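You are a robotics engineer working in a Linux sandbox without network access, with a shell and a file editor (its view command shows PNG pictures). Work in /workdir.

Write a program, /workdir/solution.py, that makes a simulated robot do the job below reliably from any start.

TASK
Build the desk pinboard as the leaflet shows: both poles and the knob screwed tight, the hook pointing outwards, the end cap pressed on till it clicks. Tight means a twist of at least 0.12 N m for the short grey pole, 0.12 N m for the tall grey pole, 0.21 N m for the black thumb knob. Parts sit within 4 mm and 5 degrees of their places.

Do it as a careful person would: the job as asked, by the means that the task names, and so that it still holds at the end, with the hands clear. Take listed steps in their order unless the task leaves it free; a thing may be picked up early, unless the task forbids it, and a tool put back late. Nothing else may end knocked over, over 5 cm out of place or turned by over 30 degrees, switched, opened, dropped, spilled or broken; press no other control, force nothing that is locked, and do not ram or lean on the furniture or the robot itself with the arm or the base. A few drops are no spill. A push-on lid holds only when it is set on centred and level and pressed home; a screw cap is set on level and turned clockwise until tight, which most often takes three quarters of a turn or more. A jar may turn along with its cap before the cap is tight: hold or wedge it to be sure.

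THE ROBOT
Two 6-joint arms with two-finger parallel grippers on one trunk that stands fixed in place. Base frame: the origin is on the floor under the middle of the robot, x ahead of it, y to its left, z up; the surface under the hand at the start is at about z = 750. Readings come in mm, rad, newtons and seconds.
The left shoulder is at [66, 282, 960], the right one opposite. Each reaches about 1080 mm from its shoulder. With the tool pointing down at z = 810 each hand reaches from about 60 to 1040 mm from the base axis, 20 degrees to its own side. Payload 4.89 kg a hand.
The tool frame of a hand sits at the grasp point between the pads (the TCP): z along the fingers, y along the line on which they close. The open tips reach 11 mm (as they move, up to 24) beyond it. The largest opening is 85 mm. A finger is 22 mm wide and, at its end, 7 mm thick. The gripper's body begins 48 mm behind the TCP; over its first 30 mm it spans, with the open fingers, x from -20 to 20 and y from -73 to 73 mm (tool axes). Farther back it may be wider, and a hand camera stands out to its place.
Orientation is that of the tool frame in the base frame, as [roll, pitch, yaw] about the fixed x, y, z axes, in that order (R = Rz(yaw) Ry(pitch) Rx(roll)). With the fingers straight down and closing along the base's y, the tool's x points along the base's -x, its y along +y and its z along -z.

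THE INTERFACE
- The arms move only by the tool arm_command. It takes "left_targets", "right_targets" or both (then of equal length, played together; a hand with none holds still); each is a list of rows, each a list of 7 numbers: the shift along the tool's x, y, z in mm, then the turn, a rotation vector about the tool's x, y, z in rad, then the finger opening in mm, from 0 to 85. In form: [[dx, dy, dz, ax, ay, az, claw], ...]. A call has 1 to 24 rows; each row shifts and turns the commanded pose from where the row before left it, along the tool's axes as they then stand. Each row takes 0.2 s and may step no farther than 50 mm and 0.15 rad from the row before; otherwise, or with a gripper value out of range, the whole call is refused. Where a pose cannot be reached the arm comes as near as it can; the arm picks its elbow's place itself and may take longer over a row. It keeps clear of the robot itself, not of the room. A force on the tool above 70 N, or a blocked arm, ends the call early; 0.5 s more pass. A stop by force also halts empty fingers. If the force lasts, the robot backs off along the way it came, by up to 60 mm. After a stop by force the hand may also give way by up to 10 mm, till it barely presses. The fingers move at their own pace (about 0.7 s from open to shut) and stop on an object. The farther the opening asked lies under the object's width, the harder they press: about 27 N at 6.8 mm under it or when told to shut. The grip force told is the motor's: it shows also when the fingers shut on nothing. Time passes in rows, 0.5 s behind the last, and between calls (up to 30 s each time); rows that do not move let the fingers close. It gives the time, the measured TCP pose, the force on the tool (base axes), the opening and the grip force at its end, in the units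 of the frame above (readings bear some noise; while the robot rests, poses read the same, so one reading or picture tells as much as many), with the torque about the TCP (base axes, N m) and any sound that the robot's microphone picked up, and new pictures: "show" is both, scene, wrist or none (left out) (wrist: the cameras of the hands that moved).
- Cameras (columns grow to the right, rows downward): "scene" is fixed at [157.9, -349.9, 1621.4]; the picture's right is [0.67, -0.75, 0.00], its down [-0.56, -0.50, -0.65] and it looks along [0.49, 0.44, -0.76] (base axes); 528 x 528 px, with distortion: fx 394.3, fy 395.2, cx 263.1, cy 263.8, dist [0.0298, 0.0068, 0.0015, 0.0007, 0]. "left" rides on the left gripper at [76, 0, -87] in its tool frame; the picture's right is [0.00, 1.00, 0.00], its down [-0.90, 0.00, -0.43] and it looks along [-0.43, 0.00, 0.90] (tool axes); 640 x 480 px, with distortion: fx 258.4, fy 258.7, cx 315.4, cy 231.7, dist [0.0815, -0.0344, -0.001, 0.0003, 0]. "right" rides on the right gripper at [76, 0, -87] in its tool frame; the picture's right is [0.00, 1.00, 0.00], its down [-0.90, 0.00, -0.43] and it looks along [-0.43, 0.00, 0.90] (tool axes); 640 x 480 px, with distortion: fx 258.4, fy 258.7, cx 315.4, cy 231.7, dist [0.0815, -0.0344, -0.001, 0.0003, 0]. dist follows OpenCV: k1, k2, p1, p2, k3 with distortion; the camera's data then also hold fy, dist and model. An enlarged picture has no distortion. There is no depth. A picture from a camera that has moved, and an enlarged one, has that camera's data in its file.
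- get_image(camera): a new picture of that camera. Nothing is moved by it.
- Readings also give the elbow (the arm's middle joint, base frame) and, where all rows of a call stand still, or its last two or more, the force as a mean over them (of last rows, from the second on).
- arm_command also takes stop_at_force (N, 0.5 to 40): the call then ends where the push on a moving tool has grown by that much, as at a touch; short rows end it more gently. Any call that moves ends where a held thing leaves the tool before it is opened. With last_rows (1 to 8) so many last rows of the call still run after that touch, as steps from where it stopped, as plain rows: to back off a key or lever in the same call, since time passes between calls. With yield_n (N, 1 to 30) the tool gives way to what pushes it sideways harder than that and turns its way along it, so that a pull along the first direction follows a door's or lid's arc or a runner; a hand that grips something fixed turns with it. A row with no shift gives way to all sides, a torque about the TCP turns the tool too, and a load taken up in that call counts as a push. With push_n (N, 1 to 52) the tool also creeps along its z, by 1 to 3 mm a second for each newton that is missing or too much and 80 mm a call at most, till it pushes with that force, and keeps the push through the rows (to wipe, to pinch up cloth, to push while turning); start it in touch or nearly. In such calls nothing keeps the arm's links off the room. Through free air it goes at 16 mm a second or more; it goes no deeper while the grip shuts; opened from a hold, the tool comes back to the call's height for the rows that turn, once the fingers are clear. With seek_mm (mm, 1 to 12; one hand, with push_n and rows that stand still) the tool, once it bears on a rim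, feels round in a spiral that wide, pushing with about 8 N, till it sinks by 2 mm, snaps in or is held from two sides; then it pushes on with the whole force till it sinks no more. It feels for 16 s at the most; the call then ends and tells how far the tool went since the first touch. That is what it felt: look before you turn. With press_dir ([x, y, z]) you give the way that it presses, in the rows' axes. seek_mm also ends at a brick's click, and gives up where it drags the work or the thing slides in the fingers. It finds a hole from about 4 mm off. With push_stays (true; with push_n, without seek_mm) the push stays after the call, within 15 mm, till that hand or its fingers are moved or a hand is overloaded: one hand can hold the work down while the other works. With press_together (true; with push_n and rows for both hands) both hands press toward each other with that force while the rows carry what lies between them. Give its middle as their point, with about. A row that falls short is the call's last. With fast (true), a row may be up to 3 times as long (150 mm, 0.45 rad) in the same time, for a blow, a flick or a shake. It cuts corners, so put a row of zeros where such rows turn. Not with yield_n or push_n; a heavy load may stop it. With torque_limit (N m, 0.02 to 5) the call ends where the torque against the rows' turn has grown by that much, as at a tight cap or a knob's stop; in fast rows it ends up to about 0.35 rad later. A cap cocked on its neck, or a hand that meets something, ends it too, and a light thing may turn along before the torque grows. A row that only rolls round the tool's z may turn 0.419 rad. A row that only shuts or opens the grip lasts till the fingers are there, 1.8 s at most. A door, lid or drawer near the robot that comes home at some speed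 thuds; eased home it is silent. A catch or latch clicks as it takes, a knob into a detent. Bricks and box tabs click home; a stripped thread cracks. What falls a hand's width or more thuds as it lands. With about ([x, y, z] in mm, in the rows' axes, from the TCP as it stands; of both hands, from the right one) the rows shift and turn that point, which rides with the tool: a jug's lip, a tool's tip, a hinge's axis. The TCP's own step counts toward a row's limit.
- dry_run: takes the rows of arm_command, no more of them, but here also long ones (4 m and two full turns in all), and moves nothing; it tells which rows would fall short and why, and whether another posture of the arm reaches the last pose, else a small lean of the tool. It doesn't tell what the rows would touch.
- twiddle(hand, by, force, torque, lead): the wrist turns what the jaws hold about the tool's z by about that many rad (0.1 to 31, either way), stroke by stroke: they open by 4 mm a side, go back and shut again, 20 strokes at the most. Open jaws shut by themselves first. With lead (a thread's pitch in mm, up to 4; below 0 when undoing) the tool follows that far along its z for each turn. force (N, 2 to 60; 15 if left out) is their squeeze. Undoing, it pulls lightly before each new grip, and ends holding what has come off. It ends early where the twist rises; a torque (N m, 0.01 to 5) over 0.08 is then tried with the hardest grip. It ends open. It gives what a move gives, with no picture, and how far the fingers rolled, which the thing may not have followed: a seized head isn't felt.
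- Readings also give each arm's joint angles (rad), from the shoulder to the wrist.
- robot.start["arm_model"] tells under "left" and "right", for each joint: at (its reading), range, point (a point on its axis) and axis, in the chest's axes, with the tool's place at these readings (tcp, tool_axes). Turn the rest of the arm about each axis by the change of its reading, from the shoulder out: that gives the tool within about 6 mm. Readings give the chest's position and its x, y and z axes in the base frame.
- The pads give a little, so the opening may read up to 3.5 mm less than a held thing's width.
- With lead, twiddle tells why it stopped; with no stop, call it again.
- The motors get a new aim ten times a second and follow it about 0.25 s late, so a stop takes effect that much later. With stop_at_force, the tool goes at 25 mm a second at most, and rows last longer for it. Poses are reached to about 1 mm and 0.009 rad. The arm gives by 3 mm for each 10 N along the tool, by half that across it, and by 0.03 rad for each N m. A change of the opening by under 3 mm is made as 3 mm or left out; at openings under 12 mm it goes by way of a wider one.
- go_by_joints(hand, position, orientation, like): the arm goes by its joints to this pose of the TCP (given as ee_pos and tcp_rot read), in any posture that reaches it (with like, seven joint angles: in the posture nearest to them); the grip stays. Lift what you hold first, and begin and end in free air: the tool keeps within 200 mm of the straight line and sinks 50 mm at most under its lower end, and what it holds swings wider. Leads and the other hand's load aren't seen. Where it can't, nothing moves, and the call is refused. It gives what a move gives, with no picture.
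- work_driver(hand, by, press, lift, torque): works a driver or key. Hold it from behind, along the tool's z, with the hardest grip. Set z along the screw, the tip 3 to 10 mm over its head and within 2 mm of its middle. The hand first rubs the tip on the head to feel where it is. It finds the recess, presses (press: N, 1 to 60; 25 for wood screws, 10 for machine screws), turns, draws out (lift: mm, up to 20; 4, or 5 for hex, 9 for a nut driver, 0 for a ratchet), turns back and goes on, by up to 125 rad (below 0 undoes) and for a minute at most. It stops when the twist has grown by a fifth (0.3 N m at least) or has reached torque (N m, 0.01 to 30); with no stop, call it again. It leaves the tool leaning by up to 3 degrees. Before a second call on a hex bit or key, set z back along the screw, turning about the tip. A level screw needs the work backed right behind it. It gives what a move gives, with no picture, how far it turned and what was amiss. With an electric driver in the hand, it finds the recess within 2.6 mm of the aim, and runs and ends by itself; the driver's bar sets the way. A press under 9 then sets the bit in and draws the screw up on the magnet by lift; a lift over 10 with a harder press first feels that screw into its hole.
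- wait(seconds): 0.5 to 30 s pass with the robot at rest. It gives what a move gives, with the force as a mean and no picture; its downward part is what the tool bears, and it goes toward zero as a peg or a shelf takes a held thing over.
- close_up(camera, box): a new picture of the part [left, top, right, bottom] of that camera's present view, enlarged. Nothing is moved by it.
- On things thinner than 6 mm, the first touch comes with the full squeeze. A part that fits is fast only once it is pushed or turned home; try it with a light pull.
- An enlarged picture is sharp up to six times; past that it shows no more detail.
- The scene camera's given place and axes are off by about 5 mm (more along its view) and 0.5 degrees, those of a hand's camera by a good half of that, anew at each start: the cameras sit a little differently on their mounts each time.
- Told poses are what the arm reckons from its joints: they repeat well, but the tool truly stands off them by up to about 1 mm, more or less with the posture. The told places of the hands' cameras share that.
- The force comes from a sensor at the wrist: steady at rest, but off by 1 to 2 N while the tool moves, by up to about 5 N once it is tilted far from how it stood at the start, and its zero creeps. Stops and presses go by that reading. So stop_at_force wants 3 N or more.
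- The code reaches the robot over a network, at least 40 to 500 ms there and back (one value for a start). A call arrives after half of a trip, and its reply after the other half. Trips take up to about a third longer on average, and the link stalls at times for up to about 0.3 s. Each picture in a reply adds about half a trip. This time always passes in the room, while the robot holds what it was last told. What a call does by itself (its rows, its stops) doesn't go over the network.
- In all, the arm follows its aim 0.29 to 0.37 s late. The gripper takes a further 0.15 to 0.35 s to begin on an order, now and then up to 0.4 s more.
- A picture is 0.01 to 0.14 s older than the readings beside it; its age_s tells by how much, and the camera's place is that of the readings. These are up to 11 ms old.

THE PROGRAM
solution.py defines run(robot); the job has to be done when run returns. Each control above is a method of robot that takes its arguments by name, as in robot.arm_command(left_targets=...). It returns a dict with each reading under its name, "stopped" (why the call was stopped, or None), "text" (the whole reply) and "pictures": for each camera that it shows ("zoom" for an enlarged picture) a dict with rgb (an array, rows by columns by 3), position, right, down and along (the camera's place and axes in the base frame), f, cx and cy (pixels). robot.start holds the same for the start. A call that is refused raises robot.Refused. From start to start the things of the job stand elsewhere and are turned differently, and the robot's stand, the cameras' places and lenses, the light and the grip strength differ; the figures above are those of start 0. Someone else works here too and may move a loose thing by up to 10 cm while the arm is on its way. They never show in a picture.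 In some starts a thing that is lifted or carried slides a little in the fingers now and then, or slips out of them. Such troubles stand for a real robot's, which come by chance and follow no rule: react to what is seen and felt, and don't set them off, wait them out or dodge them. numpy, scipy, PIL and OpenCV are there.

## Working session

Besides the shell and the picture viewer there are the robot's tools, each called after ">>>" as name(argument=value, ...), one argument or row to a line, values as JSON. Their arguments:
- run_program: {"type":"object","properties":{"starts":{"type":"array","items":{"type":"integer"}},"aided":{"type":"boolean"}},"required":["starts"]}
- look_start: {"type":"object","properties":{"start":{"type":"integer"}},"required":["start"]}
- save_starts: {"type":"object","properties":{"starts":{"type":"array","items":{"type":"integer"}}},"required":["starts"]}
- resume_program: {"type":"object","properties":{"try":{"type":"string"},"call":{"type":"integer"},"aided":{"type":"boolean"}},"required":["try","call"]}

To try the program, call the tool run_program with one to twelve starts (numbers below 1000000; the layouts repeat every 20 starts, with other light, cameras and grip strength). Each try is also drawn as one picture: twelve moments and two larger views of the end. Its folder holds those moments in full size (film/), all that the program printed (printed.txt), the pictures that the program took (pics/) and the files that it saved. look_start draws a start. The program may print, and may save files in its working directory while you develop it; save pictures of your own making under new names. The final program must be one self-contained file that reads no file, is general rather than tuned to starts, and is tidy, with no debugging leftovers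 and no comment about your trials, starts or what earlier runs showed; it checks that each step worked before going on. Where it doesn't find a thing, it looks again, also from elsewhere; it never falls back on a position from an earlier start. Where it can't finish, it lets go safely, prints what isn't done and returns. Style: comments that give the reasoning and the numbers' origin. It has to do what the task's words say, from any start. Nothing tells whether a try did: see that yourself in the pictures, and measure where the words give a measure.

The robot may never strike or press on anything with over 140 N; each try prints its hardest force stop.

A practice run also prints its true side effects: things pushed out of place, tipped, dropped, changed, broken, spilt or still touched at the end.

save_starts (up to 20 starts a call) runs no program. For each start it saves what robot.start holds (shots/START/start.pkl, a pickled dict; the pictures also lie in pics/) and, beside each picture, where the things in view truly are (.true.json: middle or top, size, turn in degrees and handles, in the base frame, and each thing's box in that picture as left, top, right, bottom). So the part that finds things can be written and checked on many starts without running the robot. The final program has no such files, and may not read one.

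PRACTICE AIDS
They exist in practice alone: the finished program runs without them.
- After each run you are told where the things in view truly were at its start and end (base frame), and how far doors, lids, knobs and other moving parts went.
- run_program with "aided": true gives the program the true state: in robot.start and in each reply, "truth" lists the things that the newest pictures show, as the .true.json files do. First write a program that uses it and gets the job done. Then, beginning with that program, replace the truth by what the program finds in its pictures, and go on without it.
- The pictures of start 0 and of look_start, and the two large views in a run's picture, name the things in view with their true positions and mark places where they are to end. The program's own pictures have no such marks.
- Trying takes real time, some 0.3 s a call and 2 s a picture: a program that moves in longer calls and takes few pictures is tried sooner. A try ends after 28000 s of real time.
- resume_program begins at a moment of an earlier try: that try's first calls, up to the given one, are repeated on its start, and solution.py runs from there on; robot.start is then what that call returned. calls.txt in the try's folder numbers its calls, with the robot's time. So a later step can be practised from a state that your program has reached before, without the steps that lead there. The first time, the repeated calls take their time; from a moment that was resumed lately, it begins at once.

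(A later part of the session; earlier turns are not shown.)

```bash
cd /workdir; cat src/40_arm.py src/45_scan.py
```

```text
# ======================================================================================
# An arm, its gripper and its camera
# ======================================================================================

# Lengths from robot.start["arm_model"]: the upper arm, the forearm, the link between the
# last two wrist joints, the TCP's distance from them, and how far the tool runs inward of
# the plane in which the arm bends.
UPPER_ARM, FOREARM, WRIST_LINK, TOOL, OFFSET = 425.0, 392.0, 100.0, 242.0, 134.0
REACH = UPPER_ARM + FOREARM - 10   # never quite stretched
TRUNK = 200.0                      # the wrist stays this far ahead of the robot's middle
ROLL_LIMIT = 2.98                  # the last joint ends at 3.05


class Setback(Exception):
    """A step did not work; it may be tried again."""


class Arm:
    def __init__(self, robot, hand):
        self.robot, self.hand = robot, hand
        self.side = 1 if hand == "left" else -1
        self.root = np.add(robot.start["chest position"], robot.start["arm_model"][hand]["point"][0])
        self.snapped = False   # whether a snap has been heard
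        self.read(robot.start)
        self.aim, self.opening = self.pose, 85.0
        # Where it waits: high, short of the desk, with its camera on the desk's middle.
        self.home = frame((400, 370 * self.side, 1200), turn(z=-0.85 * self.side) @ turn(y=-0.45) @ DOWN)
        self.lens = robot.start["pictures"][hand]
        self.camera = inverse(self.pose) @ camera_pose(self.lens)   # in the tool's frame, as told
        self.mount = np.eye(4)                                      # its correction
        self.touching = False
        self.refused = []                                           # poses that it would not go to
        self.part, self.in_hand, self.held = None, None, None       # what it holds, how, how wide

    # ---- geometry ----

    def wrist(self, place, axis):
        """For a tool at this place along this axis: the wrist's middle, the way in which
        the arm reaches out, the way to its left, and the way of the wrist's link."""
        middle = place - TOOL * axis
        x, y = (middle - self.root)[:2]
        bearing = math.atan2(y, x) + self.side * math.asin(min(OFFSET / math.hypot(x, y), 1))
        ahead = np.array([math.cos(bearing), math.sin(bearing), 0])
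        left = np.cross(UP, ahead)
        return middle, ahead, left, unit(np.cross(axis, left))

    def roll(self, pose):
        """The last joint's angle."""
        link = self.wrist(pose[:3, 3], pose[:3, 2])[3]
        return math.atan2(link @ pose[:3, 1], -link @ pose[:3, 0])

    def rolled(self, place, axis, roll):
        """The tool's pose at this place, along this axis, with the last joint at this angle."""
        link = self.wrist(place, axis)[3]
        return frame(place, np.array([-link, np.cross(link, axis), axis]).T @ turn(z=roll))

    def balls(self, pose):
        """Centres and radii of balls that fill the arm's links, and by how many mm the pose is in reach."""
        middle, ahead, left, link = self.wrist(pose[:3, 3], pose[:3, 2])
        inward, bend = -self.side * left, middle - WRIST_LINK * link
        out, up = (bend - self.root) @ ahead, (bend - self.root) @ UP
        span = math.hypot(out, up)
        margin = min(span - 250, REACH - span, bend[0] - TRUNK, middle[0] - TRUNK,
                     100 * (ROLL_LIMIT - abs(self.roll(pose))))
        rise = math.atan2(up, out) + math.acos(min((UPPER_ARM ** 2 + span ** 2 - FOREARM ** 2)
                                                   / (2 * UPPER_ARM * span), 1))
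        elbow = self.root + UPPER_ARM * (math.cos(rise) * ahead + math.sin(rise) * UP)
        # The radii are the housings' as pictures show them, and 8 mm to spare.
        links = [(self.root + 138 * inward, elbow + 138 * inward, 66),
                 (elbow + 138 * inward, elbow + 7 * inward, 66),
                 (elbow + 7 * inward, bend - 127 * inward, 50),
                 (bend - 150 * inward, bend, 48),
                 (bend - 20 * link, middle, 48),
                 (middle - 20 * pose[:3, 2], middle + 60 * pose[:3, 2], 48)]
        pieces = [np.linspace([*a, r], [*b, r], int(np.linalg.norm(b - a) / 25) + 2) for a, b, r in links]
        return np.vstack(pieces)[:, :3], np.vstack(pieces)[:, 3], margin

    def reaches(self, pose):
        return self.balls(pose)[2] > 0

    def bodies(self, pose, spare=0.0):
        """The arm with its tool at this pose, as the other arm has to mind it."""
        centres, radii, _ = self.balls(pose)
        return [(pose, gripper(self.width) + [CAMERA_HOUSING]), (np.eye(4), [Balls(centres, radii + spare)])]

    def facing(self, point, bearing, dip, distance):
        """The tool's pose from which the camera sees the point 8 degrees off the fingers' way,
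        in the middle of the field that they leave free."""
        eye = point - distance * (turn(z=bearing) @ turn(y=dip))[:, 0]
        axes = turn(z=bearing) @ turn(y=dip + 0.14 - math.pi / 2) @ DOWN
        return frame(eye - axes @ self.camera[:3, 3], axes)

    # ---- moving ----

    def read(self, reply):
        angles = reply[self.hand + "_tcp_rot"]
        self.pose = frame(reply[self.hand + "_ee_pos"], Rotation.from_euler("xyz", angles).as_matrix())
        self.width = reply[self.hand + "_gripper_width"]
        self.force = np.array(reply[self.hand + "_ft_force"])
        self.reply = reply
        self.snapped |= "heard: snap" in reply["text"]

    def rows(self, poses):
        """The command that leads the aim through the poses.

        The robot takes shifts to 0.1 mm; what a row loses by that, the next one makes up for.
        """
        rows = []
        for pose in poses:
            step = inverse(self.aim) @ pose
            step = np.r_[step[:3, 3].round(1), rotvec(step[:3, :3]).round(4)]
            self.aim = self.aim @ twist(step)
            rows.append([*map(float, [*step, self.opening])])
        return {self.hand + "_targets": rows}

    def follow(self, poses, **options):
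        """Play one row for each pose; returns why the arm stopped early, or None."""
        for first in range(0, len(poses), 24):
            self.read(self.robot.arm_command(**self.rows(poses[first:first + 24]), **options))
            stopped = self.reply["stopped"]
            miss = self.pose[:3, 3] - self.aim[:3, 3]
            if stopped and "on the row's line" in stopped:   # a touch, always on an upright way
                self.aim = raised(self.aim, miss[2])
            elif stopped or "push_n" in options:
                self.aim = self.pose
            elif np.linalg.norm(miss) > 8:
                self.aim, stopped = self.pose, "it fell short"
            elif not options and not self.touching:
                self.resync(miss)
            if stopped:
                return stopped
        return None

    def resync(self, miss):
        """Keep self.aim on the robot's own aim, from which the rows count.

        The arm stands up to 0.45 mm (each way) and 0.005 rad off its aim; more is drift.
        """
        self.aim = shifted(self.aim, miss * (1 if np.linalg.norm(miss) > 1 else 0.2))
        if np.linalg.norm(rotvec(self.aim[:3, :3].T @ self.pose[:3, :3])) > 0.011:
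            self.aim = frame(self.aim[:3, 3], self.pose[:3, :3])

    def move(self, pose, step=30, **options):
        return self.follow(between(self.aim, pose, step) + [pose], **options)

    def lift(self, by, step=15):
        return self.move(raised(self.aim, by), step)

    def feel_down(self, by, step=2.5, force=6):
        """Go down till something is touched; short rows keep the touch gentle."""
        return self.move(raised(self.aim, -by), step, stop_at_force=force)

    def height(self, goal):
        """How far the held part is aimed over this goal."""
        return (self.aim @ self.in_hand - goal)[2, 3]

    def weigh(self):
        """The mean force and torque on the tool while it rests."""
        self.read(self.robot.wait(seconds=0.5))
        return np.array([self.force, self.reply[self.hand + "_ft_torque"]])

    def grip(self, opening):
        self.opening = min(opening, 85.0)
        self.follow([self.aim] * 3)

    def load(self):
        """Points on what it holds, in the tool's frame."""
        return apply(self.in_hand, skin(self.part.solids, 12)) if self.part else None

    def check_hold(self):
        if self.part and abs(self.width - self.held) > 2:
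            raise Setback(f"the {self.part.name} has slipped out of its grip")

    # ---- looking ----

    def look(self, points, margin=12):
        """An enlarged picture that frames the points, as far as the camera sees them."""
        local = apply(inverse(self.pose @ self.camera), points)
        slopes = local[:, :2] / np.maximum(local[:, 2:], 20)
        # The lens's first term of distortion is all that matters for framing.
        slopes *= 1 + self.lens["dist"][0] * np.minimum((slopes ** 2).sum(1, keepdims=True), 1)
        size = np.array(self.lens["rgb"].shape[1::-1])
        pixels = np.clip(self.lens["f"] * slopes + [self.lens["cx"], self.lens["cy"]], 0, size)
        low, high = pixels.min(0) - margin, pixels.max(0) + margin
        box = size * np.clip(((high - low) / size).max(), 1 / 6, 1)   # sharp up to six times
        corner = np.clip((low + high - box) / 2, 0, size - box)
        reply = self.robot.close_up(camera=self.hand, box=[*map(round, [*corner, *(corner + box)])])
        return View(reply["pictures"]["zoom"], self.hand, self.mount, [(self.pose, gripper(self.width))])


def between(start, end, step):
    """Poses on the straight way, at most step mm and 0.14 rad (a row's limit is 0.15) apart."""
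    shift, swing = end[:3, 3] - start[:3, 3], rotvec(start[:3, :3].T @ end[:3, :3])
    count = math.ceil(max(np.linalg.norm(shift) / step, np.linalg.norm(swing) / 0.14, 1e-3))
    return [frame(start[:3, 3] + share * shift, start[:3, :3] @ turn(*(share * swing)))
            for share in np.arange(1, count + 1) / count]

# ======================================================================================
# Finding things by their colours, in several views at once
# ======================================================================================

# How each colour differs from the desk beside it, and by how much that varies: in the
# logarithms of green, of red over green and of blue over green. Light and colour cast
# cancel out in these differences.
COLOURS = {
    "desk": ((0, 0, 0), (0.45, 0.016, 0.022)),
    "slate": ((-0.23, -0.09, 0.17), (0.14, 0.025, 0.03)),
    "black": ((-0.85, -0.075, 0.135), (0.22, 0.03, 0.045)),
    "grey": ((-0.17, -0.055, 0.04), (0.2, 0.03, 0.03)),
    "cream": ((0.33, -0.055, 0.1), (0.2, 0.025, 0.025)),
    "wood": ((0.1, 0.08, -0.15), (0.3, 0.03, 0.045)),
    "pink": ((-0.08, 0.23, 0.08), (0.25, 0.04, 0.03)),
    "teal": ((-0.3, -0.7, 0.13), (0.45, 0.25, 0.06)),
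    "purple": ((-0.7, 0.03, 0.5), (0.45, 0.05, 0.15)),
    "blue": ((-0.2, -0.37, 0.63), (0.35, 0.08, 0.1)),
    "yellow": ((0.45, -0.06, -0.78), (0.3, 0.07, 0.15)),
}
VOXEL = 4.0   # mm; a quarter of the thinnest thing that is looked for


class Tints:
    """The colours of one view. `patch` is a box round a piece of the desk top, and `hue`
    is about how the desk looks to this camera, if that is known."""

    def __init__(self, view, patch, hue):
        self.view = view
        red, green, blue = cv2.split(np.log(cv2.GaussianBlur(view.rgb.astype(np.float32), (0, 0), 1) + 8))
        tints = np.dstack([green, red - green, blue - green])
        rows, columns = np.mgrid[1.5:green.shape[0]:4, 1.5:green.shape[1]:4]
        slopes = (np.c_[columns.ravel(), rows.ravel()] - view.centre) / view.f
        rays = np.c_[slopes, np.ones(len(slopes))] @ view.pose[:3, :3].T
        self.ground = view.eye + rays * (view.eye[2] - TABLE) / np.maximum(-rays[:, 2:], 0.1)
        self.open = ~self.covered(view.screens)
        on_desk = self.mask(patch.distance(self.ground) < 1) & self.open
        hues = tints[on_desk][::7, 1:]
        if hue is None:   # it is the commonest on the patch, and warmer than most things on it
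            hue = np.array([np.percentile(hues[:, 0], 65), np.percentile(hues[:, 1], 35)])
        for _ in range(6):
            hue = np.average(hues, 0, np.exp(-((hues - hue) ** 2).sum(1) / 0.03 ** 2) + 1e-9)
        self.hue = hue
        tints[..., 1:] -= hue
        bare = (on_desk & (np.linalg.norm(tints[..., 1:], axis=2) < 0.04)).astype(np.float32)
        tints -= (cv2.GaussianBlur(tints * bare[..., None], (0, 0), 25) + 0.01 * tints[bare > 0].mean(0)) / (
            cv2.GaussianBlur(bare, (0, 0), 25)[..., None] + 0.01)
        self.tints, self._matches = tints, {}

    def mask(self, flags):
        """From the coarse grid of rays to the picture's pixels."""
        height, width = self.view.rgb.shape[:2]
        return cv2.resize(flags.reshape(-1, width // 4).astype(np.float32), (width, height)) > 0

    def covered(self, bodies):
        return self.mask(hidden(self.ground, self.view.eye, bodies))

    def likeness(self, colour):
        middle, tolerance = np.float32(COLOURS[colour])
        return np.exp(-0.5 * (((self.tints - middle) / tolerance) ** 2).sum(2))

    def match(self, colour):
        """For each pixel 0 to 1: whether it has this colour rather than the desk's or any other."""
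        if colour not in self._matches:
            like = self.likeness(colour)
            self._matches[colour] = like / (like + 0.03 + (0 if colour == "desk" else self.likeness("desk")))
        return self._matches[colour]


def inner_points(thing):
    """For each of a thing's colours, points a little under its surface."""
    points = np.random.default_rng(0).uniform(thing.hull.low, thing.hull.high, (40000, 3))
    solids = [solid for solid in thing.solids if solid.colour]
    distances = np.array([solid.distance(points) for solid in solids])
    colours = np.array([solid.colour for solid in solids])[distances.argmin(0)]
    under_skin = np.abs(distances.min(0) + 2.5) < 1.5
    return {colour: points[(colours == colour) & under_skin][:200] for colour in set(colours)}


def ring_points(thing, rest):
    """Points on the desk 4 to 10 mm round a thing that rests in this way, in its own frame."""
    if thing.solids is LEAFLET:   # which hides the desk behind it; its ends count as much as its front
        return np.array([point for k in range(50) for point in (
            (k * 89 % 420 - 210, -7, 0), ((-217, 217)[k % 2], k * 17 % 50, 0))])
    corners = apply(rest, thing.hull.skin(1000))
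    grid = np.mgrid[tuple(slice(a - 12, b + 12, 2) for a, b in zip(corners.min(0)[:2], corners.max(0)))]
    points = np.c_[grid.reshape(2, -1).T, np.full(grid[0].size, -1)]
    bare = ~hidden(points, 1e6 * UP, [(rest, thing.solids)])
    away = 2 * cv2.distanceTransform(np.uint8(bare).reshape(grid[0].shape), cv2.DIST_L2, 5).ravel()
    return apply(inverse(rest), np.random.default_rng(0).permutation(points[(away > 4) & (away < 10)])[:200])


def shell_points(thing):
    """Points 6 to 12 mm outside a thing's hull, in its own frame."""
    points = np.random.default_rng(0).uniform(thing.hull.low - 12, thing.hull.high + 12, (2000, 3))
    return points[np.abs(thing.hull.distance(points) - 9) < 3][:200]


class Scan:
    """The space over the desk, seen from several places.

    A point inside a thing has that thing's colour in every view; a point beside it has not.
    """

    def __init__(self, views, top, hues, patch=None):
        self.tints = [Tints(view, patch or top, hues.get(view.hand)) for view in views]
        self.low = np.array([*(top.low[:2] - 20), TABLE - VOXEL / 2])
        self.size = np.array([*np.ceil((top.high - top.low + 40)[:2] / VOXEL), 62], int)
        self.bare = self.votes("desk", TABLE)[0].max(0)   # where any view shows the desk

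    def votes(self, colour, height):
        """For each view and each cell at this height: whether it shows the colour, and whether it counts."""
        layers = []
        for tints in self.tints:
            view = tints.view
            to_camera = view.pose[:3, :3].T @ np.c_[VOXEL * np.eye(3)[:, 1::-1], [*self.low[:2], height] - view.eye]
            lens = np.array([[view.f, 0, view.centre[0]], [0, view.f, view.centre[1]], [0, 0, 1]])
            layers.append([cv2.warpPerspective(image, lens @ to_camera, tuple(self.size[1::-1]),
                                               flags=cv2.WARP_INVERSE_MAP | cv2.INTER_LINEAR)
                           for image in (tints.match(colour) * tints.open, np.float32(tints.open))])
        return np.array(layers).swapaxes(0, 1)

    def volume(self, colour):
        """The share of the views that show this colour, for each cell; the lowest cells lie under the desk's top."""
        levels = (self.votes(colour, self.low[2] + VOXEL * k).sum(1) for k in range(1, self.size[2]))
        return np.dstack([0 * self.bare] + [shown / (counted + 0.3) for shown, counted in levels])

    def cells(self, places):
        cells = np.clip(np.rint((places - self.low) / VOXEL).astype(int), 0, self.size - 1)
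        return tuple(np.moveaxis(cells, -1, 0))

    def desk_top(self):
        """The box round the largest piece of desk colour."""
        bare = cv2.morphologyEx(np.uint8(self.bare > 0.5), cv2.MORPH_OPEN, np.ones((7, 7)))
        pieces = cv2.connectedComponentsWithStats(bare)[2][1:]
        if not len(pieces) or pieces[:, 4].max() * VOXEL ** 2 < 300 ** 2:
            raise Setback("the desk is not in view")
        column, row, width, depth, _ = pieces[pieces[:, 4].argmax()]
        corner = self.low[:2] + VOXEL * np.array([row, column])
        return Box(*zip(corner, corner + VOXEL * np.array([depth - 1, width - 1])), (TABLE, TABLE))

    def explain(self, thing):
        """Take the pixels that show a thing out of the search for the next ones."""
        for tints in self.tints:
            cover = cv2.dilate(np.uint8(tints.covered([thing.body])), np.ones((3, 3))) > 0
            if thing.solids is not LEAFLET:   # which has pictures of all the parts on it
                cover &= sum(tints.match(solid.colour) for solid in thing.solids if solid.colour) > 0.2
            tints.open = tints.open & ~cover

    def judge(self, groups, ground):
        """A function that tells for poses, up to 1, whether a thing's colours are seen there
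        (groups of its points, each with a volume), and the ground at the points of a ring round it."""
        def score(poses, ring, use=None):
            def mean(points, table):
                places = points[:use] @ poses[:, :3, :3].transpose(0, 2, 1) + poses[:, None, :3, 3]
                return table[self.cells(places)[:table.ndim]].mean(1)
            return np.mean([mean(*group) ** 0.5 for group in groups], 0) ** 2 * (0.3 + 0.7 * mean(ring, ground))
        return score

    def colours(self, thing):
        return [(points, self.volume(colour)) for colour, points in inner_points(thing).items()]

    def desk_judge(self, thing):
        """A judge for a thing with bare desk round it. Brown card may lie at a leaflet's foot."""
        card = self.votes("wood", TABLE)[0].max(0) if thing.solids is LEAFLET else 0
        return self.judge(self.colours(thing), np.maximum(self.bare, card))

    def candidates(self, thing, judge, rest):
        """The best few poses for a thing that rests on the desk in this way."""
        places = self.low + VOXEL * np.mgrid[5:self.size[0] - 5:2, 5:self.size[1] - 5:2, :1].reshape(3, -1).T
        places[:, 2] = TABLE + apply(rest, thing.middle)[2]
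        turns = [turn(z=yaw) @ rest[:3, :3] for yaw in (thing.yaws if thing.yaw_shows(rest) else [0])]
        return best_poses(thing, partial(judge, ring=ring_points(thing, rest)), places, turns, (5, 5, 0, 0, 0, 0.06))

    def leads(self, part):
        """The best few poses for a part that may lie anyhow, and on top of other things."""
        groups = self.colours(part)
        coloured = np.max([volume for _, volume in groups], 0)
        score = partial(self.judge(groups, 1 - coloured), ring=shell_points(part))
        thick = uniform_filter(coloured, 3)[:, :, ::2]
        cells = np.array(np.unravel_index(np.argsort(-thick, None)[:6000], thick.shape)).T * [1, 1, 2]
        turns = [turn(z=yaw) @ tip for tip in part.tips for yaw in (ALL_ROUND if part.yaw_shows(tip) else [0])]
        poses = best_poses(part, score, self.low + VOXEL * cells, turns, (3, 3, 3, 0.05, 0.05, 0.05))
        return [pose for pose in poses if score(pose[None])[0] > 0.15]


def best_poses(thing, score, places, turns, scatter):
    """Up to five poses, 30 mm apart, that score best with the thing's middle at one of the places."""
    shortlist = []
    for axes in turns:
        poses = np.tile(thing.centred(np.zeros(3), axes), (len(places), 1, 1))
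        poses[:, :3, 3] += places
        shortlist.append(poses[np.argsort(-score(poses, use=10))[:200]])
    poses = np.vstack(shortlist)
    poses, found = poses[np.argsort(-score(poses))], []
    while len(poses) and len(found) < 5:
        found.append(polish(score, poses[0], thing.middle, scatter))
        poses = poses[np.linalg.norm((poses - poses[0])[:, :2] @ [*thing.middle, 1], axis=1) > 30]
    return found


def polish(score, pose, middle, scatter):
    """Climb to the best pose nearby, by ever smaller random steps."""
    random = np.random.default_rng(0)
    for share in (1, 1, 0.6, 0.6, 0.3, 0.3, 0.15):
        about = frame(apply(pose, middle))
        trials = np.array([pose] + [about @ twist(step) @ inverse(about) @ pose
                                    for step in random.normal(0, share, (60, 6)) * scatter])
        pose = trials[score(trials).argmax()]
    return pose
```

```bash
cd /workdir; cat src/50_plan.py src/55_desk.py src/58_survey.py
```

```text
# ======================================================================================
# Planning: grips, routes and viewpoints that keep the whole arm clear of the room
# ======================================================================================

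@lru_cache(None)
def hand_balls(opening):
    """Points on the hand, and the room that each wants: 0.5 mm at the tips, more further up."""
    solids = gripper(opening) + [CAMERA_HOUSING]
    points = np.vstack([solid.skin(7 if solid.high[2] > -10 else 13) for solid in solids])
    return points, 0.5 + 0.04 * (tip_reach(opening) - points[:, 2])


def clearance(arm, pose, opening, bodies, within, load=None):
    """The gaps between the bodies and the arm, with a load's points in the tool's frame.

    A pose out of reach counts as one more gap, below 0.
    """
    centres, sizes, margin = arm.balls(pose)
    points, radii = hand_balls(round(opening))
    if load is not None:
        points, radii = np.vstack([points, load]), np.r_[radii, np.zeros(len(load))]
    return np.r_[gaps(np.vstack([apply(pose, points), centres]), np.r_[radii, sizes], bodies, within),
                 within if margin > 0 else margin]


def crowding(arm, poses, opening, bodies, load=None):
    """0 where all the poses leave 12 mm of room, up to 1 for each tight spot, inf at a touch."""
    worst = 0.0
    for pose in poses:
        room = clearance(arm, pose, opening, bodies, 12.0, load)
        if room.min() < 0:
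            return math.inf
        worst = max(worst, ((1 - room / 12) ** 2).sum())
    return worst


def cheapest(options, extra_cost, limit=math.inf):
    """Of (cost, option) pairs, the one with the least cost once the dear extra is added."""
    best = (limit, None)
    for cost, option in sorted(options, key=lambda pair: pair[0]):
        if cost >= best[0]:
            break
        cost += extra_cost(option)
        if cost < best[0]:
            best = (cost, option)
    return best


def strain(arm, pose):
    """A cost for awkward poses: far from upright, rolled far, far away, or like one that failed."""
    slant = math.acos(np.clip(-pose[2, 2], -1, 1))
    if slant > 1.0 or not arm.reaches(pose):
        return math.inf
    failures = sum(np.linalg.norm((pose - other)[:3] * [100, 100, 100, 0.5]) < 70 for other in arm.refused)
    return (0.6 * slant + 0.1 * abs(arm.roll(pose)) + np.linalg.norm(pose[:3, 3] - arm.root) / 2000
            + 2 * failures)


def best_spin(arm, spins, at, grip, lift, opening, bodies, limit=math.inf):
    """The cost and the pose of a part at `at`, turned as suits the hand that comes down on it."""
    options = [(strain(arm, at @ spin @ grip), at @ spin) for spin in spins]
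    heights = np.linspace(0, lift, int(lift / 40) + 2)
    return cheapest(options, lambda pose: crowding(
        arm, [raised(pose @ grip, height) for height in heights], opening, bodies), limit)


def pulled_in(arm, pose):
    """The pose, drawn toward the shoulder till the arm reaches it."""
    for _ in range(30):
        if arm.reaches(pose):
            break
        pose = shifted(pose, 10 * unit((arm.root - pose[:3, 3]) * [1, 1, 0]))
    return pose


def way_through(arm, stops, step):
    """Poses from stop to stop; the last joint turns evenly, so it never runs into its end."""
    poses = [stops[0]]
    for start, end in zip(stops, stops[1:]):
        rolls = arm.roll(start), arm.roll(end)
        count = int(abs(rolls[1] - rolls[0]) / 0.8) + 1
        for share in np.arange(1, count + 1) / count:
            mix = start + share * (end - start)
            poses += between(poses[-1], arm.rolled(mix[:3, 3], unit(mix[:3, 2]),
                                                   np.interp(share, (0, 1), rolls)), step)
    return poses[1:]


def route(arm, start, goal, opening, bodies, load):
    """Stops on a way to the goal: straight if there is 25 mm of room, else up and over."""
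    def room_at(pose):
        return clearance(arm, pose, opening, bodies, 25.0, load).min()

    def shortfall(poses):
        """How much room is missing; near its ends a way cannot have more than they have."""
        worst = 0.0
        for pose in poses:
            wanted = min([25.0] + [room + 0.15 * np.linalg.norm((pose - end)[:3, 3]) - 2
                                   for end, room in ends])
            room = room_at(pose)
            if room < min(wanted, 2):
                return math.inf
            worst = max(worst, wanted - room)
        return 30 * worst

    ends = [(pose, room_at(pose)) for pose in (start, goal)]
    options = [[start, goal]]
    for rise, pull in product(range(0, 321, 40), (0, 120)):
        level = max(start[2, 3], goal[2, 3]) + rise
        first, last = (pulled_in(arm, raised(pose, level - pose[2, 3])) for pose in (start, goal))
        half_way = way_through(arm, [first, last], 40)
        middle = half_way[len(half_way) // 2]
        toward_home = unit(np.array([350, 150 * arm.side, level]) - middle[:3, 3])
        options.append([start, first, shifted(middle, pull * toward_home), last, goal])
    lengths = [np.linalg.norm(np.diff(np.array(stops)[:, :3, 3], axis=0), axis=1).sum()
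               for stops in options]
    _, stops = cheapest(zip(lengths, options), lambda stops: shortfall(way_through(arm, stops, 20)))
    return stops


def clear_way(arm, start, goal, opening, bodies, load=None):
    """The stops on a clear way, by way of the arm's home if need be; None if there is none."""
    plan = partial(route, arm, opening=opening, bodies=bodies, load=load)
    stops = plan(start, goal)
    if stops is None and start is not arm.home and goal is not arm.home:
        there, back = plan(start, arm.home), plan(arm.home, goal)
        stops = there and back and there + back[1:]
    return stops


# ======================================================================================
# The desk as the robot knows it, and moving about over it
# ======================================================================================

HOVER = 55.0   # lifts a pole out of its block, and brings the finger tips over any part
SEEN = 0.5     # a thing's edges find a support of 0.6 to 1 at its place, under 0.45 elsewhere


def placed(parts):
    """The parts' solids in the pinboard's frame."""
    return [moved(solid, part.place[:3, 3]) for part in parts for solid in part.solids]


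class Desk:
    def __init__(self, robot):
        self.robot = robot
        self.arms = [Arm(robot, "left"), Arm(robot, "right")]
        self.base, self.parts = Thing("base", BASE), kit()
        self.block, self.rest = Thing("pole block", POLE_BLOCK, 2), Thing("panel rest", PANEL_REST, 2)
        self.things = [self.base, *self.parts, self.block, self.rest, *bystanders()]
        self.top, self.walls = None, []
        self.hues = {}    # the desk's, for each hand's camera
        self.built = []   # the parts that are on the pinboard

    def bodies(self, *without):
        for arm in self.arms:
            if arm.part:
                arm.part.pose = arm.pose @ arm.in_hand
        return [thing.body for thing in self.things if thing.pose is not None and thing not in without]

    def obstacles(self, arm, *without):
        other = self.other(arm)
        return self.bodies(arm.part, *without) + self.walls + other.bodies(other.aim, 10)

    def other(self, arm):
        return self.arms[arm is self.arms[0]]

    def to_do(self):
        return [part for part in self.parts if part not in self.built]

    def goal(self, part):
        return self.base.pose @ part.place

    def on_board(self, part):
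        """Whether the part is on its stud or pole, however far down."""
        off = inverse(self.goal(part)) @ part.pose
        return np.linalg.norm(off[:2, 3]) < 4 and off[2, 2] > 0.98 and -4 < off[2, 3] < part.over

    def move_board(self, pose):
        for part in self.built:
            part.pose = pose @ inverse(self.base.pose) @ part.pose
        self.base.pose = pose

    # ---- moving ----

    def way(self, arm, start, goal):
        return clear_way(arm, start, goal, arm.opening, self.obstacles(arm), arm.load())

    def go(self, arm, goal):
        if np.linalg.norm((goal - arm.aim)[:3] * [50, 50, 50, 1]) < 3:
            return
        stops = self.way(arm, arm.aim, goal)
        stopped = "no way is clear" if stops is None else arm.follow(
            way_through(arm, stops, 25 if arm.part else 40) + [goal])
        arm.check_hold()
        if stopped:
            arm.refused.append(goal)
            raise Setback(f"the {arm.hand} arm did not get there: {stopped}")

    def park(self, arm):
        self.go(arm, arm.home)
        if not arm.part and arm.opening < 85:
            arm.grip(85)   # open fingers leave the camera most room

    def travel(self, arm, goal, opening=None):
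        """Go there with the other arm out of the way, and with the fingers no wider than need be."""
        self.park(self.other(arm))
        if opening is not None and opening < arm.opening:
            arm.grip(opening)
        self.go(arm, goal)
        if opening is not None and opening > arm.opening:
            arm.grip(opening)

    def withdraw(self, arm):
        """Take a hand straight up, till it and what it holds are out from among the things."""
        for _ in range(20):
            room = clearance(arm, arm.aim, arm.opening, self.obstacles(arm), 20.0, arm.load())
            if room[:-1].min() >= 20 or not arm.reaches(raised(arm.aim, 15)):
                break
            if arm.move(raised(arm.aim, 15), 5, stop_at_force=20):
                break
        arm.touching = False

    # ---- measuring ----

    def view(self, arm, points):
        return arm.look(points).behind(self.other(arm).bodies(self.other(arm).pose))

    def fit(self, solids, guess, views, subjects, *spreads, about=None):
        """Fit the subjects' solids to views in which all other things may hide something.

        Of several spreads, a later and wider one has to do clearly better to be believed.
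        """
        views = [view.behind(self.bodies(*subjects)) for view in views]
        fits = [fit(solids, guess, views, spread, about) for spread in spreads]
        return max(enumerate(fits), key=lambda pair: pair[1].support - 0.05 * pair[0])[1]

    def board(self):
        """The pinboard as far as it is built, as one thing. The hook is left out, since it droops."""
        board = Thing("board", BASE + placed(part for part in self.built if part.solids is not HOOK))
        board.pose = self.base.pose
        return board

    def fit_board(self, part, views, rims):
        """Where the views show the board, exactly so at the rims that the part goes over.

        All that is built makes sure that no edge is taken for another. But the parts have up
        to 1 mm of play, so the last word goes to those that the rims belong to.
        """
        about = frame(rims.mean(0))
        everything = [self.base] + [other for other in self.built if other.solids is not HOOK]
        rough = self.fit(self.board().solids, self.base.pose, views, everything,
                         (5, 5, 3, 0.004, 0.004, 0.02), about=about)
        if rough.support < 0.45:
            raise Setback("the base is not where it was")
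        poles = [other for other in self.built if other.solids in POLES]
        carriers, solids = (([self.parts[0]], placed(self.parts[:1])) if part.solids is CUP
                            else ([self.base] + poles, BASE + placed(poles)))
        back = self.base.pose @ inverse(rough.pose)
        exact = self.fit(solids, self.base.pose, [view.moved(back) for view in views], carriers,
                         (1.2, 1.2, 0.6, 0.001, 0.001, 0.005), about=about)
        return inverse(back) @ exact.pose

    def measure(self, arm, thing, guess, *spreads):
        view = self.view(arm, apply(guess, thing.hull.skin(40)))
        return self.fit(thing.solids, guess, [view], [thing], *spreads)

    def measure_loose(self, arm, part):
        """Look whether a loose part is still where it was, and exactly where."""
        lean = 0.03 if part.solids in POLES + (PANEL,) else 0
        view = self.view(arm, apply(part.pose, part.hull.skin(40)))
        found = self.fit(part.solids, part.pose, [view], [part], (6, 6, 1, lean, lean, 0.04 * part.yaw_shows(part.pose)),
                         about=frame(apply(part.pose, part.middle)))
        if found.support < SEEN:
            raise Setback(f"the {part.name} is no longer where it was")
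        part.pose = found.pose

    def make_out(self, part, lead, views):
        """How a part lies that is about at this lead, from close views. The best guesses get a second round."""
        x, y, z = part.size
        spread = np.array([12, 12, 12, *np.minimum(16 / np.array([max(y, z), max(x, z), max(x, y)]), 0.27)])
        spread[5] *= not part.round
        poses = part.lookalikes(lead)
        for share, keep in ((1, 4), (0.4, 4), (0.2, 1)):
            fits = sorted((self.fit(part.solids, pose, views, [part], share * spread, about=pose @ frame(part.middle))
                           for pose in poses), key=lambda found: -found.evidence)[:keep]
            poses = [found.pose for found in fits]
        return fits[0]


# ======================================================================================
# Looking over the whole desk: at the start, and whenever something is not as expected
# ======================================================================================

class Survey:
    """Finds things in a set of views, the large ones first, and updates their poses.

    Colours propose a few places for a thing; its edges decide among them and give its pose.
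    What is not found keeps its pose, since it may only be hidden.
    """

    def __init__(self, desk, views, things):
        self.desk, self.views, self.scan = desk, views, Scan(views, desk.top, desk.hues)
        self.found = []
        held = [arm.part for arm in desk.arms]
        loose = [thing for thing in things if thing not in [desk.rest, *desk.built, *held] and not thing.astray]
        for thing in sorted(loose, key=Thing.bulk, reverse=True):
            if thing is desk.base:
                self.find_board()
            elif self.find(thing, [thing]) and thing.solids is PANEL:
                desk.rest.pose = thing.pose @ inverse(IN_HOLDER)

    def find_board(self):
        desk = self.desk
        board = desk.board()
        if self.find(board, [desk.base, *desk.built]):
            desk.move_board(board.pose)

    def find(self, thing, subjects):
        found = None if thing.pose is None else self.refine(thing, thing.pose, subjects)
        pose = found.pose if found and found.support > SEEN + 0.1 else self.search(thing, subjects)
        if pose is not None:
            thing.pose = pose
            self.scan.explain(thing)
            self.found += subjects
        return pose is not None

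    def search(self, thing, subjects):
        """The best pose for a thing that is not plainly where it was; None if there is none."""
        judge, block = self.scan.desk_judge(thing), self.desk.block
        guesses = [] if thing.pose is None else [thing.pose]
        if thing.solids in POLES and block.pose is not None:
            guesses += [block.pose @ frame((x, 0, 0)) @ IN_HOLDER for x in (-32, 32)]
        proposed = [pose for rest in thing.rests for pose in self.scan.candidates(thing, judge, rest)]
        if len(thing.spins) == 1 and thing.solids is not LEAFLET:
            proposed += [thing.reversed(pose) for pose in proposed]

        def colour(pose):
            return judge(pose[None], ring_points(thing, raised(pose, -TABLE)))[0]

        best = (0, None)
        for guess in guesses + sorted(filter(lambda pose: colour(pose) > 0.08, proposed), key=colour, reverse=True):
            if colour(guess) + 1 < best[0]:
                continue
            found = self.refine(thing, guess, subjects)
            if found.support > SEEN and found.support + colour(found.pose) > best[0]:
                best = (found.support + colour(found.pose), found.pose)
        return best[1]

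    def refine(self, thing, guess, subjects):
        along = 70 if thing.solids is LEAFLET else 10   # a leaflet's colours hardly tell where it ends
        about = frame(apply(guess, thing.middle), turn(z=math.atan2(guess[1, 2], guess[0, 2])))
        return self.desk.fit(thing.solids, guess, self.views, subjects,
                             (10, along, 0, 0, 0, 0 if thing.round else 0.06), about=about)


# Ways to fly over the desk: how far short of its back edge, how far shifted to the right, how turned.
FLIGHTS = ((290, 0, 0), (400, 110, 0.6), (220, -110, -0.6))


class Surveyor:
    """Takes the hands' cameras over the desk."""

    def __init__(self, desk):
        self.desk = desk
        self.calibrated = False
        self.scan = None   # the latest

    def find_desk(self):
        """Find the desk's top and the walls, from high up and near the robot."""
        desk, room = self.desk, Box((300, 1200), (-950, 950), (TABLE, TABLE))
        for arm in desk.arms:
            arm.lift(1220 - arm.aim[2, 3], 45)
            arm.move(frame((540, 240 * arm.side, 1220), DOWN), 45)
        views = [desk.view(arm, room.skin(300)) for arm in desk.arms]
        # The task says that the desk lies under the hands at the start.
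        scan = Scan(views, room, {}, Box((600, 850), (-600, 550), (TABLE, TABLE)))
        desk.top, desk.hues = scan.desk_top(), {tints.view.hand: tints.hue for tints in scan.tints}
        desk.top.low[1] -= 100   # to the right it runs on, out of sight
        # The desk stands in a corner: walls rise about 20 mm behind its back and its left edge.
        back, left, far = *(desk.top.high[:2] + 15), 3000
        desk.walls = [(np.eye(4), [Box(*spans)]) for spans in (
            ((0, far), (-far, far), (TABLE - 150, TABLE)),
            ((back, far), (-far, far), (0, far)), ((0, far), (left, far), (0, far)))]

    def fly_over(self, arms, flight):
        """Views from these hands, 450 mm over the desk."""
        desk, views = self.desk, []
        back, left = desk.top.high[:2]
        near, aside, yaw = flight
        for arm in desk.arms:
            desk.park(arm)
        for arm in arms:
            first, second = (230, 480) if arm.side > 0 else (730, 980)
            stations = [(near, first), (near - 200, first), (near - 200, second), (near, second)]
            stations += [(near, 1230)] * (arm.side < 0)
            for x, y in [(back - dx, left - dy - aside) for dx, dy in stations]:
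                pose = pulled_in(arm, frame((x, y, 1200), turn(z=yaw) @ DOWN))
                if clearance(arm, pose, 85, desk.obstacles(arm), 25.0).min() >= 25:
                    desk.go(arm, pose)
                    strip = Box((desk.top.low[0], back), (y - 300, y + 300), (TABLE, TABLE))
                    views.append(desk.view(arm, strip.skin(300)))
            desk.park(arm)
        return views

    def survey(self, wanted):
        """Bring all poses up to date; look again from elsewhere till the wanted things are found."""
        views = []
        for flight in FLIGHTS:
            views = views[-9:] + self.fly_over([arm for arm in self.desk.arms if not arm.part], flight)
            survey = Survey(self.desk, views, self.desk.things)
            self.scan = survey.scan
            missing = [thing for thing in wanted if thing not in survey.found]
            if not missing:
                return
            for thing in missing:
                thing.astray = True
        raise Setback("not found: " + ", ".join(thing.name for thing in missing))

    def calibrate(self):
        """Calibrate both cameras on the ledge, which is large, bright and sharp-edged."""
        desk, ledge = self.desk, self.desk.parts[0]
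        # Till then the cameras disagree by some mm, so each looks for the ledge on its own.
        if not any(Survey(desk, self.fly_over([arm], flight), [ledge]).found
                   for flight, arm in product(FLIGHTS, desk.arms)):
            raise Setback("the ledge is not found")
        for arm in desk.arms:
            views = []
            for yaw, aside in ((0, 0), (-1.48, 0), (1.48, 0), (0, 100 * arm.side)):
                x, y, _ = apply(ledge.pose, ledge.middle)
                desk.travel(arm, frame((x, y + aside, 1060), turn(z=yaw) @ DOWN))
                views.append(arm.look(apply(ledge.pose, ledge.hull.skin(300)), 20))
            mount, pose, error = calibrate(LEDGE, ledge.pose, views, arm.mount)
            if not error < 1:
                raise Setback(f"the {arm.hand} camera's views of the ledge do not agree")
            arm.mount, ledge.pose = mount, pose
        self.calibrated = True

    def free_spots(self, part):
        """Places with bare desk far round them, the best first: roomy, and near the part."""
        room = VOXEL * cv2.distanceTransform(np.uint8(self.scan.bare > 0.5), cv2.DIST_L2, 5)
        cells = np.argwhere(room > np.linalg.norm(part.hull.high - part.hull.low) / 2 + 15)
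        places = self.scan.low[:2] + VOXEL * cells
        worth = np.minimum(room[tuple(cells.T)], 80) - 0.1 * np.linalg.norm(places - part.pose[:2, 3], axis=1)
        places = places[np.argsort(-worth)]
        while len(places):
            yield frame((*places[0], part.pose[2, 3]), part.pose[:3, :3])
            places = places[np.linalg.norm(places - places[0], axis=1) > 60]
```

```bash
cd /workdir; cat src/62_witness.py src/65_fork.py
```

```text
# ======================================================================================
# One hand's camera watches what the other hand does
# ======================================================================================

class Witness:
    """Measures a part against the rims on the board, from two sides.

    Part and board are seen in the same pictures, so the errors of arms and cameras cancel.
    keep_clear: bodies that the arm has to leave room for.
    """

    def __init__(self, desk, arm, part, rims, keep_clear=()):
        self.desk, self.arm, self.part, self.rims = desk, arm, part, rims
        self.lookouts = self.choose_lookouts(desk.obstacles(arm) + list(keep_clear))

    def choose_lookouts(self, bodies):
        desk, arm, other = self.desk, self.arm, self.desk.other(self.arm)
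        points = (self.rims[:, None] + Box((-9, 9), (-9, 9), (2, 12)).skin(20)).reshape(-1, 3)
        middle = points.mean(0)
        screens = desk.bodies(*([] if other.part else [self.part])) + other.bodies(other.aim)
        options = []
        for bearing, dip, distance in product(np.radians(range(-135, 136, 15)), (0.5, 0.75, 1.05),
                                              (260, 340, 450, 600)):
            pose = arm.facing(middle, bearing, dip, distance)
            cost = 0.3 * strain(arm, pose) + 0.5 * dip + distance / 900
            if cost < math.inf and clearance(arm, pose, arm.opening, bodies, 40.0).min() >= 30:
                eye = (pose @ arm.camera)[:3, 3]
                cost += 4 * hidden(points, eye, screens + [(pose, gripper(arm.opening))]).mean()
                options.append((cost, unit(middle - eye), pose))
        while len(options) > 1:
            pair = min(combinations(options, 2), key=lambda pair: (
                pair[0][0] + pair[1][0] + 2 * (pair[0][1] @ pair[1][1]) ** 2))
            poses = self.nearest_first([option[2] for option in pair])
            barred = next((end for start, end in zip([arm.aim] + poses, poses)
                           if desk.way(arm, start, end) is None), None)
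            if barred is None:
                return poses
            options = [option for option in options if option[2] is not barred]
        raise Setback("there is no room to look")

    def nearest_first(self, poses):
        return sorted(poses, key=lambda pose: np.linalg.norm(pose - self.arm.aim))

    def sight(self, spread, about=None):
        """The part's pose as both lookouts show it; it is expected well within the spread."""
        desk, arm, part, views = self.desk, self.arm, self.part, []
        for pose in self.nearest_first(self.lookouts):
            desk.go(arm, pose)
            whole = desk.view(arm, apply(desk.base.pose, desk.board().hull.skin(40)))
            close = [desk.view(arm, rim + Box(*[(-35, 35)] * 3).skin(70)) for rim in self.rims]
            back = desk.base.pose @ inverse(desk.fit_board(part, [whole] + close, self.rims))
            views += [view.moved(back) for view in close + [desk.view(arm, apply(part.pose, part.hull.skin(40)))]]
        # In a grip the panel is as much thinner, rings and all, as the fingers have closed.
        holder = desk.other(arm)
        squash = np.diag([1, min(holder.width / 12, 1) if holder.part and part.solids is PANEL else 1, 1, 1])
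        found = desk.fit(part.solids, part.pose @ squash, views, [part], np.divide(spread, 3), spread, about=about)
        if found.support < 0.45:
            raise Setback(f"the {part.name} is not seen where it should be")
        return found.pose @ inverse(squash)


# ======================================================================================
# The panel takes both hands
# ======================================================================================

class Fork:
    """Lowers the panel on to the poles without squeezing it.

    A grip squashes the felt panel, rings and all, and then they don't go over the poles.
    So the other hand's open fingers carry it from below, like a fork, while the hand that
    brought it only keeps it upright. Its own weight takes it down, so nothing can be forced.
    """

    LOWEST = 38.0   # the fork stays over the ledge's tray

    def __init__(self, desk, guide, panel, goal):
        self.desk, self.guide, self.arm, self.panel, self.goal = desk, guide, desk.other(guide), panel, goal
        self.shift = np.zeros(3)                   # of both hands, in the pinboard's frame
        self.height = panel.gates[0].height - 1    # of the panel over its place
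        self.top = None                            # the guide's pose, if the panel were at its place

    def pose(self, height):
        """The fork under the panel at this height. It comes from the robot's side, and tips
        as it sinks, to keep its camera and wrist over the things on the desk."""
        ahead = self.goal[:3, 1] * np.sign(self.goal[0, 1])
        pitch = np.interp(height, (self.LOWEST, 186), (0.7, 0.1))
        axes = turn(z=math.atan2(ahead[1], ahead[0])) @ turn(y=pitch - math.pi / 2) @ DOWN
        # The panel's near edge lies on the fingers' sides, 15 mm from their tips.
        edge = apply(self.goal, (-6, 0, height)) - 5 * ahead
        return frame(edge - axes @ [-11, 0, tip_reach(85) - 15], axes)

    def cost(self, grip):
        """How tight the fork's way is, with the guide in this grip."""
        bodies = self.desk.bodies(self.panel) + self.desk.walls
        return max(crowding(self.arm, [self.pose(height), self.pose(height) @ frame((0, 0, -60))], 85,
                            bodies + self.guide.bodies(raised(self.goal @ grip, height), 10))
                   for height in np.linspace(self.height, self.LOWEST, 7))

    def ride(self, height, step=3.0, wiggle=0.0):
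        """Take both hands to this height. The wiggle goes to and fro, since a circling
        one would walk the panel round the first pole."""
        beats = [(1, 0), (1, 0), (-1, 0), (-1, 0), (0, 0), (0, 1), (0, 1), (0, -1), (0, -1), (0, 0)]
        heights = np.linspace(self.height, height, math.ceil(abs(height - self.height) / step) + 2)[1:]
        shifts = [self.shift + [*(wiggle * np.array(beats[k % 10])), 0] for k in range(len(heights) - 1)]
        rows = [(self.goal[:3, :3] @ shift, h) for shift, h in zip(shifts + [self.shift], heights)]
        for first in range(0, len(rows), 24):
            chunk = rows[first:first + 24]
            reply = self.desk.robot.arm_command(
                **self.guide.rows([shifted(self.top, shift + h * UP) for shift, h in chunk]),
                **self.arm.rows([shifted(self.pose(h), shift) for shift, h in chunk]), stop_at_force=15)
            for arm in (self.guide, self.arm):
                arm.read(reply)
                if reply["stopped"]:
                    arm.aim = arm.pose
            self.height = (self.guide.aim - self.top)[2, 3]
            if reply["stopped"]:
                raise Setback("a hand met something while lowering the panel")

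    def rings(self, spread):
        """Where the fork's camera sees the two lower rings, from where they should be."""
        desk, guess = self.desk, raised(self.goal, self.height)
        view = desk.view(self.arm, apply(guess, self.panel.hull.skin(40)))
        self.panel.pose = guess
        rings = np.array([(STUD, 0, 0), (-STUD, 0, 0)])
        view = view.moved(desk.base.pose @ inverse(desk.fit_board(self.panel, [view], apply(guess, rings))))
        found = desk.fit(PANEL, guess, [view], [self.panel], spread, about=guess @ frame((STUD, 0, 0)))
        return apply(inverse(guess) @ found.pose, rings) - rings, found.support

    def pass_gate(self, gate):
        """Take one of the four rings over its pole's end, and look whether the panel has followed."""
        first, second = self.panel.gates[:2]
        for wiggle in (0.5, 1.0, 1.5, 2.0, 2.5):
            self.ride(min(gate.height + 4, first.height - 1 + 5 * (wiggle > 0.5)))
            # On one pole alone the panel can swing. Shifting its middle swings the far ring twice as much.
            for _ in range(3 if gate is second else 0):
                (_, off), support = self.rings((0.6, 0.6, 2, 0.02, 0.01, 0.05))
                if support < SEEN or abs(off[1]) < 1:
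                    break
                self.shift[1] -= np.clip(0.55 * off[1], -3, 3)
                self.ride(self.height)
            self.ride(max(gate.height - 10, self.LOWEST), 0.5, wiggle)
            off, support = self.rings((1, 1, 9, 0.01, 0.05, 0.01))
            if support > SEEN and off[:, 2].max() < 3.5:
                return
        raise Setback("a ring of the panel does not go over its pole")

    def leave(self):
        self.arm.move(self.arm.aim @ frame((0, 0, -60)), 5)
        self.arm.touching = False

    def lower(self):
        guide, arm, start = self.guide, self.arm, self.height
        guide.feel_down(guide.height(self.goal) - start - 2.5)
        guide.check_hold()
        under = raised(self.pose(start), -12)
        self.desk.go(arm, under @ frame((0, 0, -45)))
        arm.touching = True
        arm.move(under, 10)
        arm.move(self.pose(start), 3)
        guide.grip(12.5)
        guide.part, self.top = None, raised(guide.aim, -start)
        try:
            for gate in self.panel.gates:
                self.pass_gate(gate)
        except Setback:   # hand the panel back to the guide, for a new start
            with suppress(Setback):
                self.ride(start + 3)
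            guide.grip(0)
            guide.part = self.panel
            self.leave()
            raise
        # For the rest of the way a touch of the pads (about 1.5 N) takes over.
        guide.grip(16)
        guide.grip(11.2)
        self.leave()
        guide.feel_down(self.height + 3)
        guide.grip(24)
        self.panel.pose = self.goal
```

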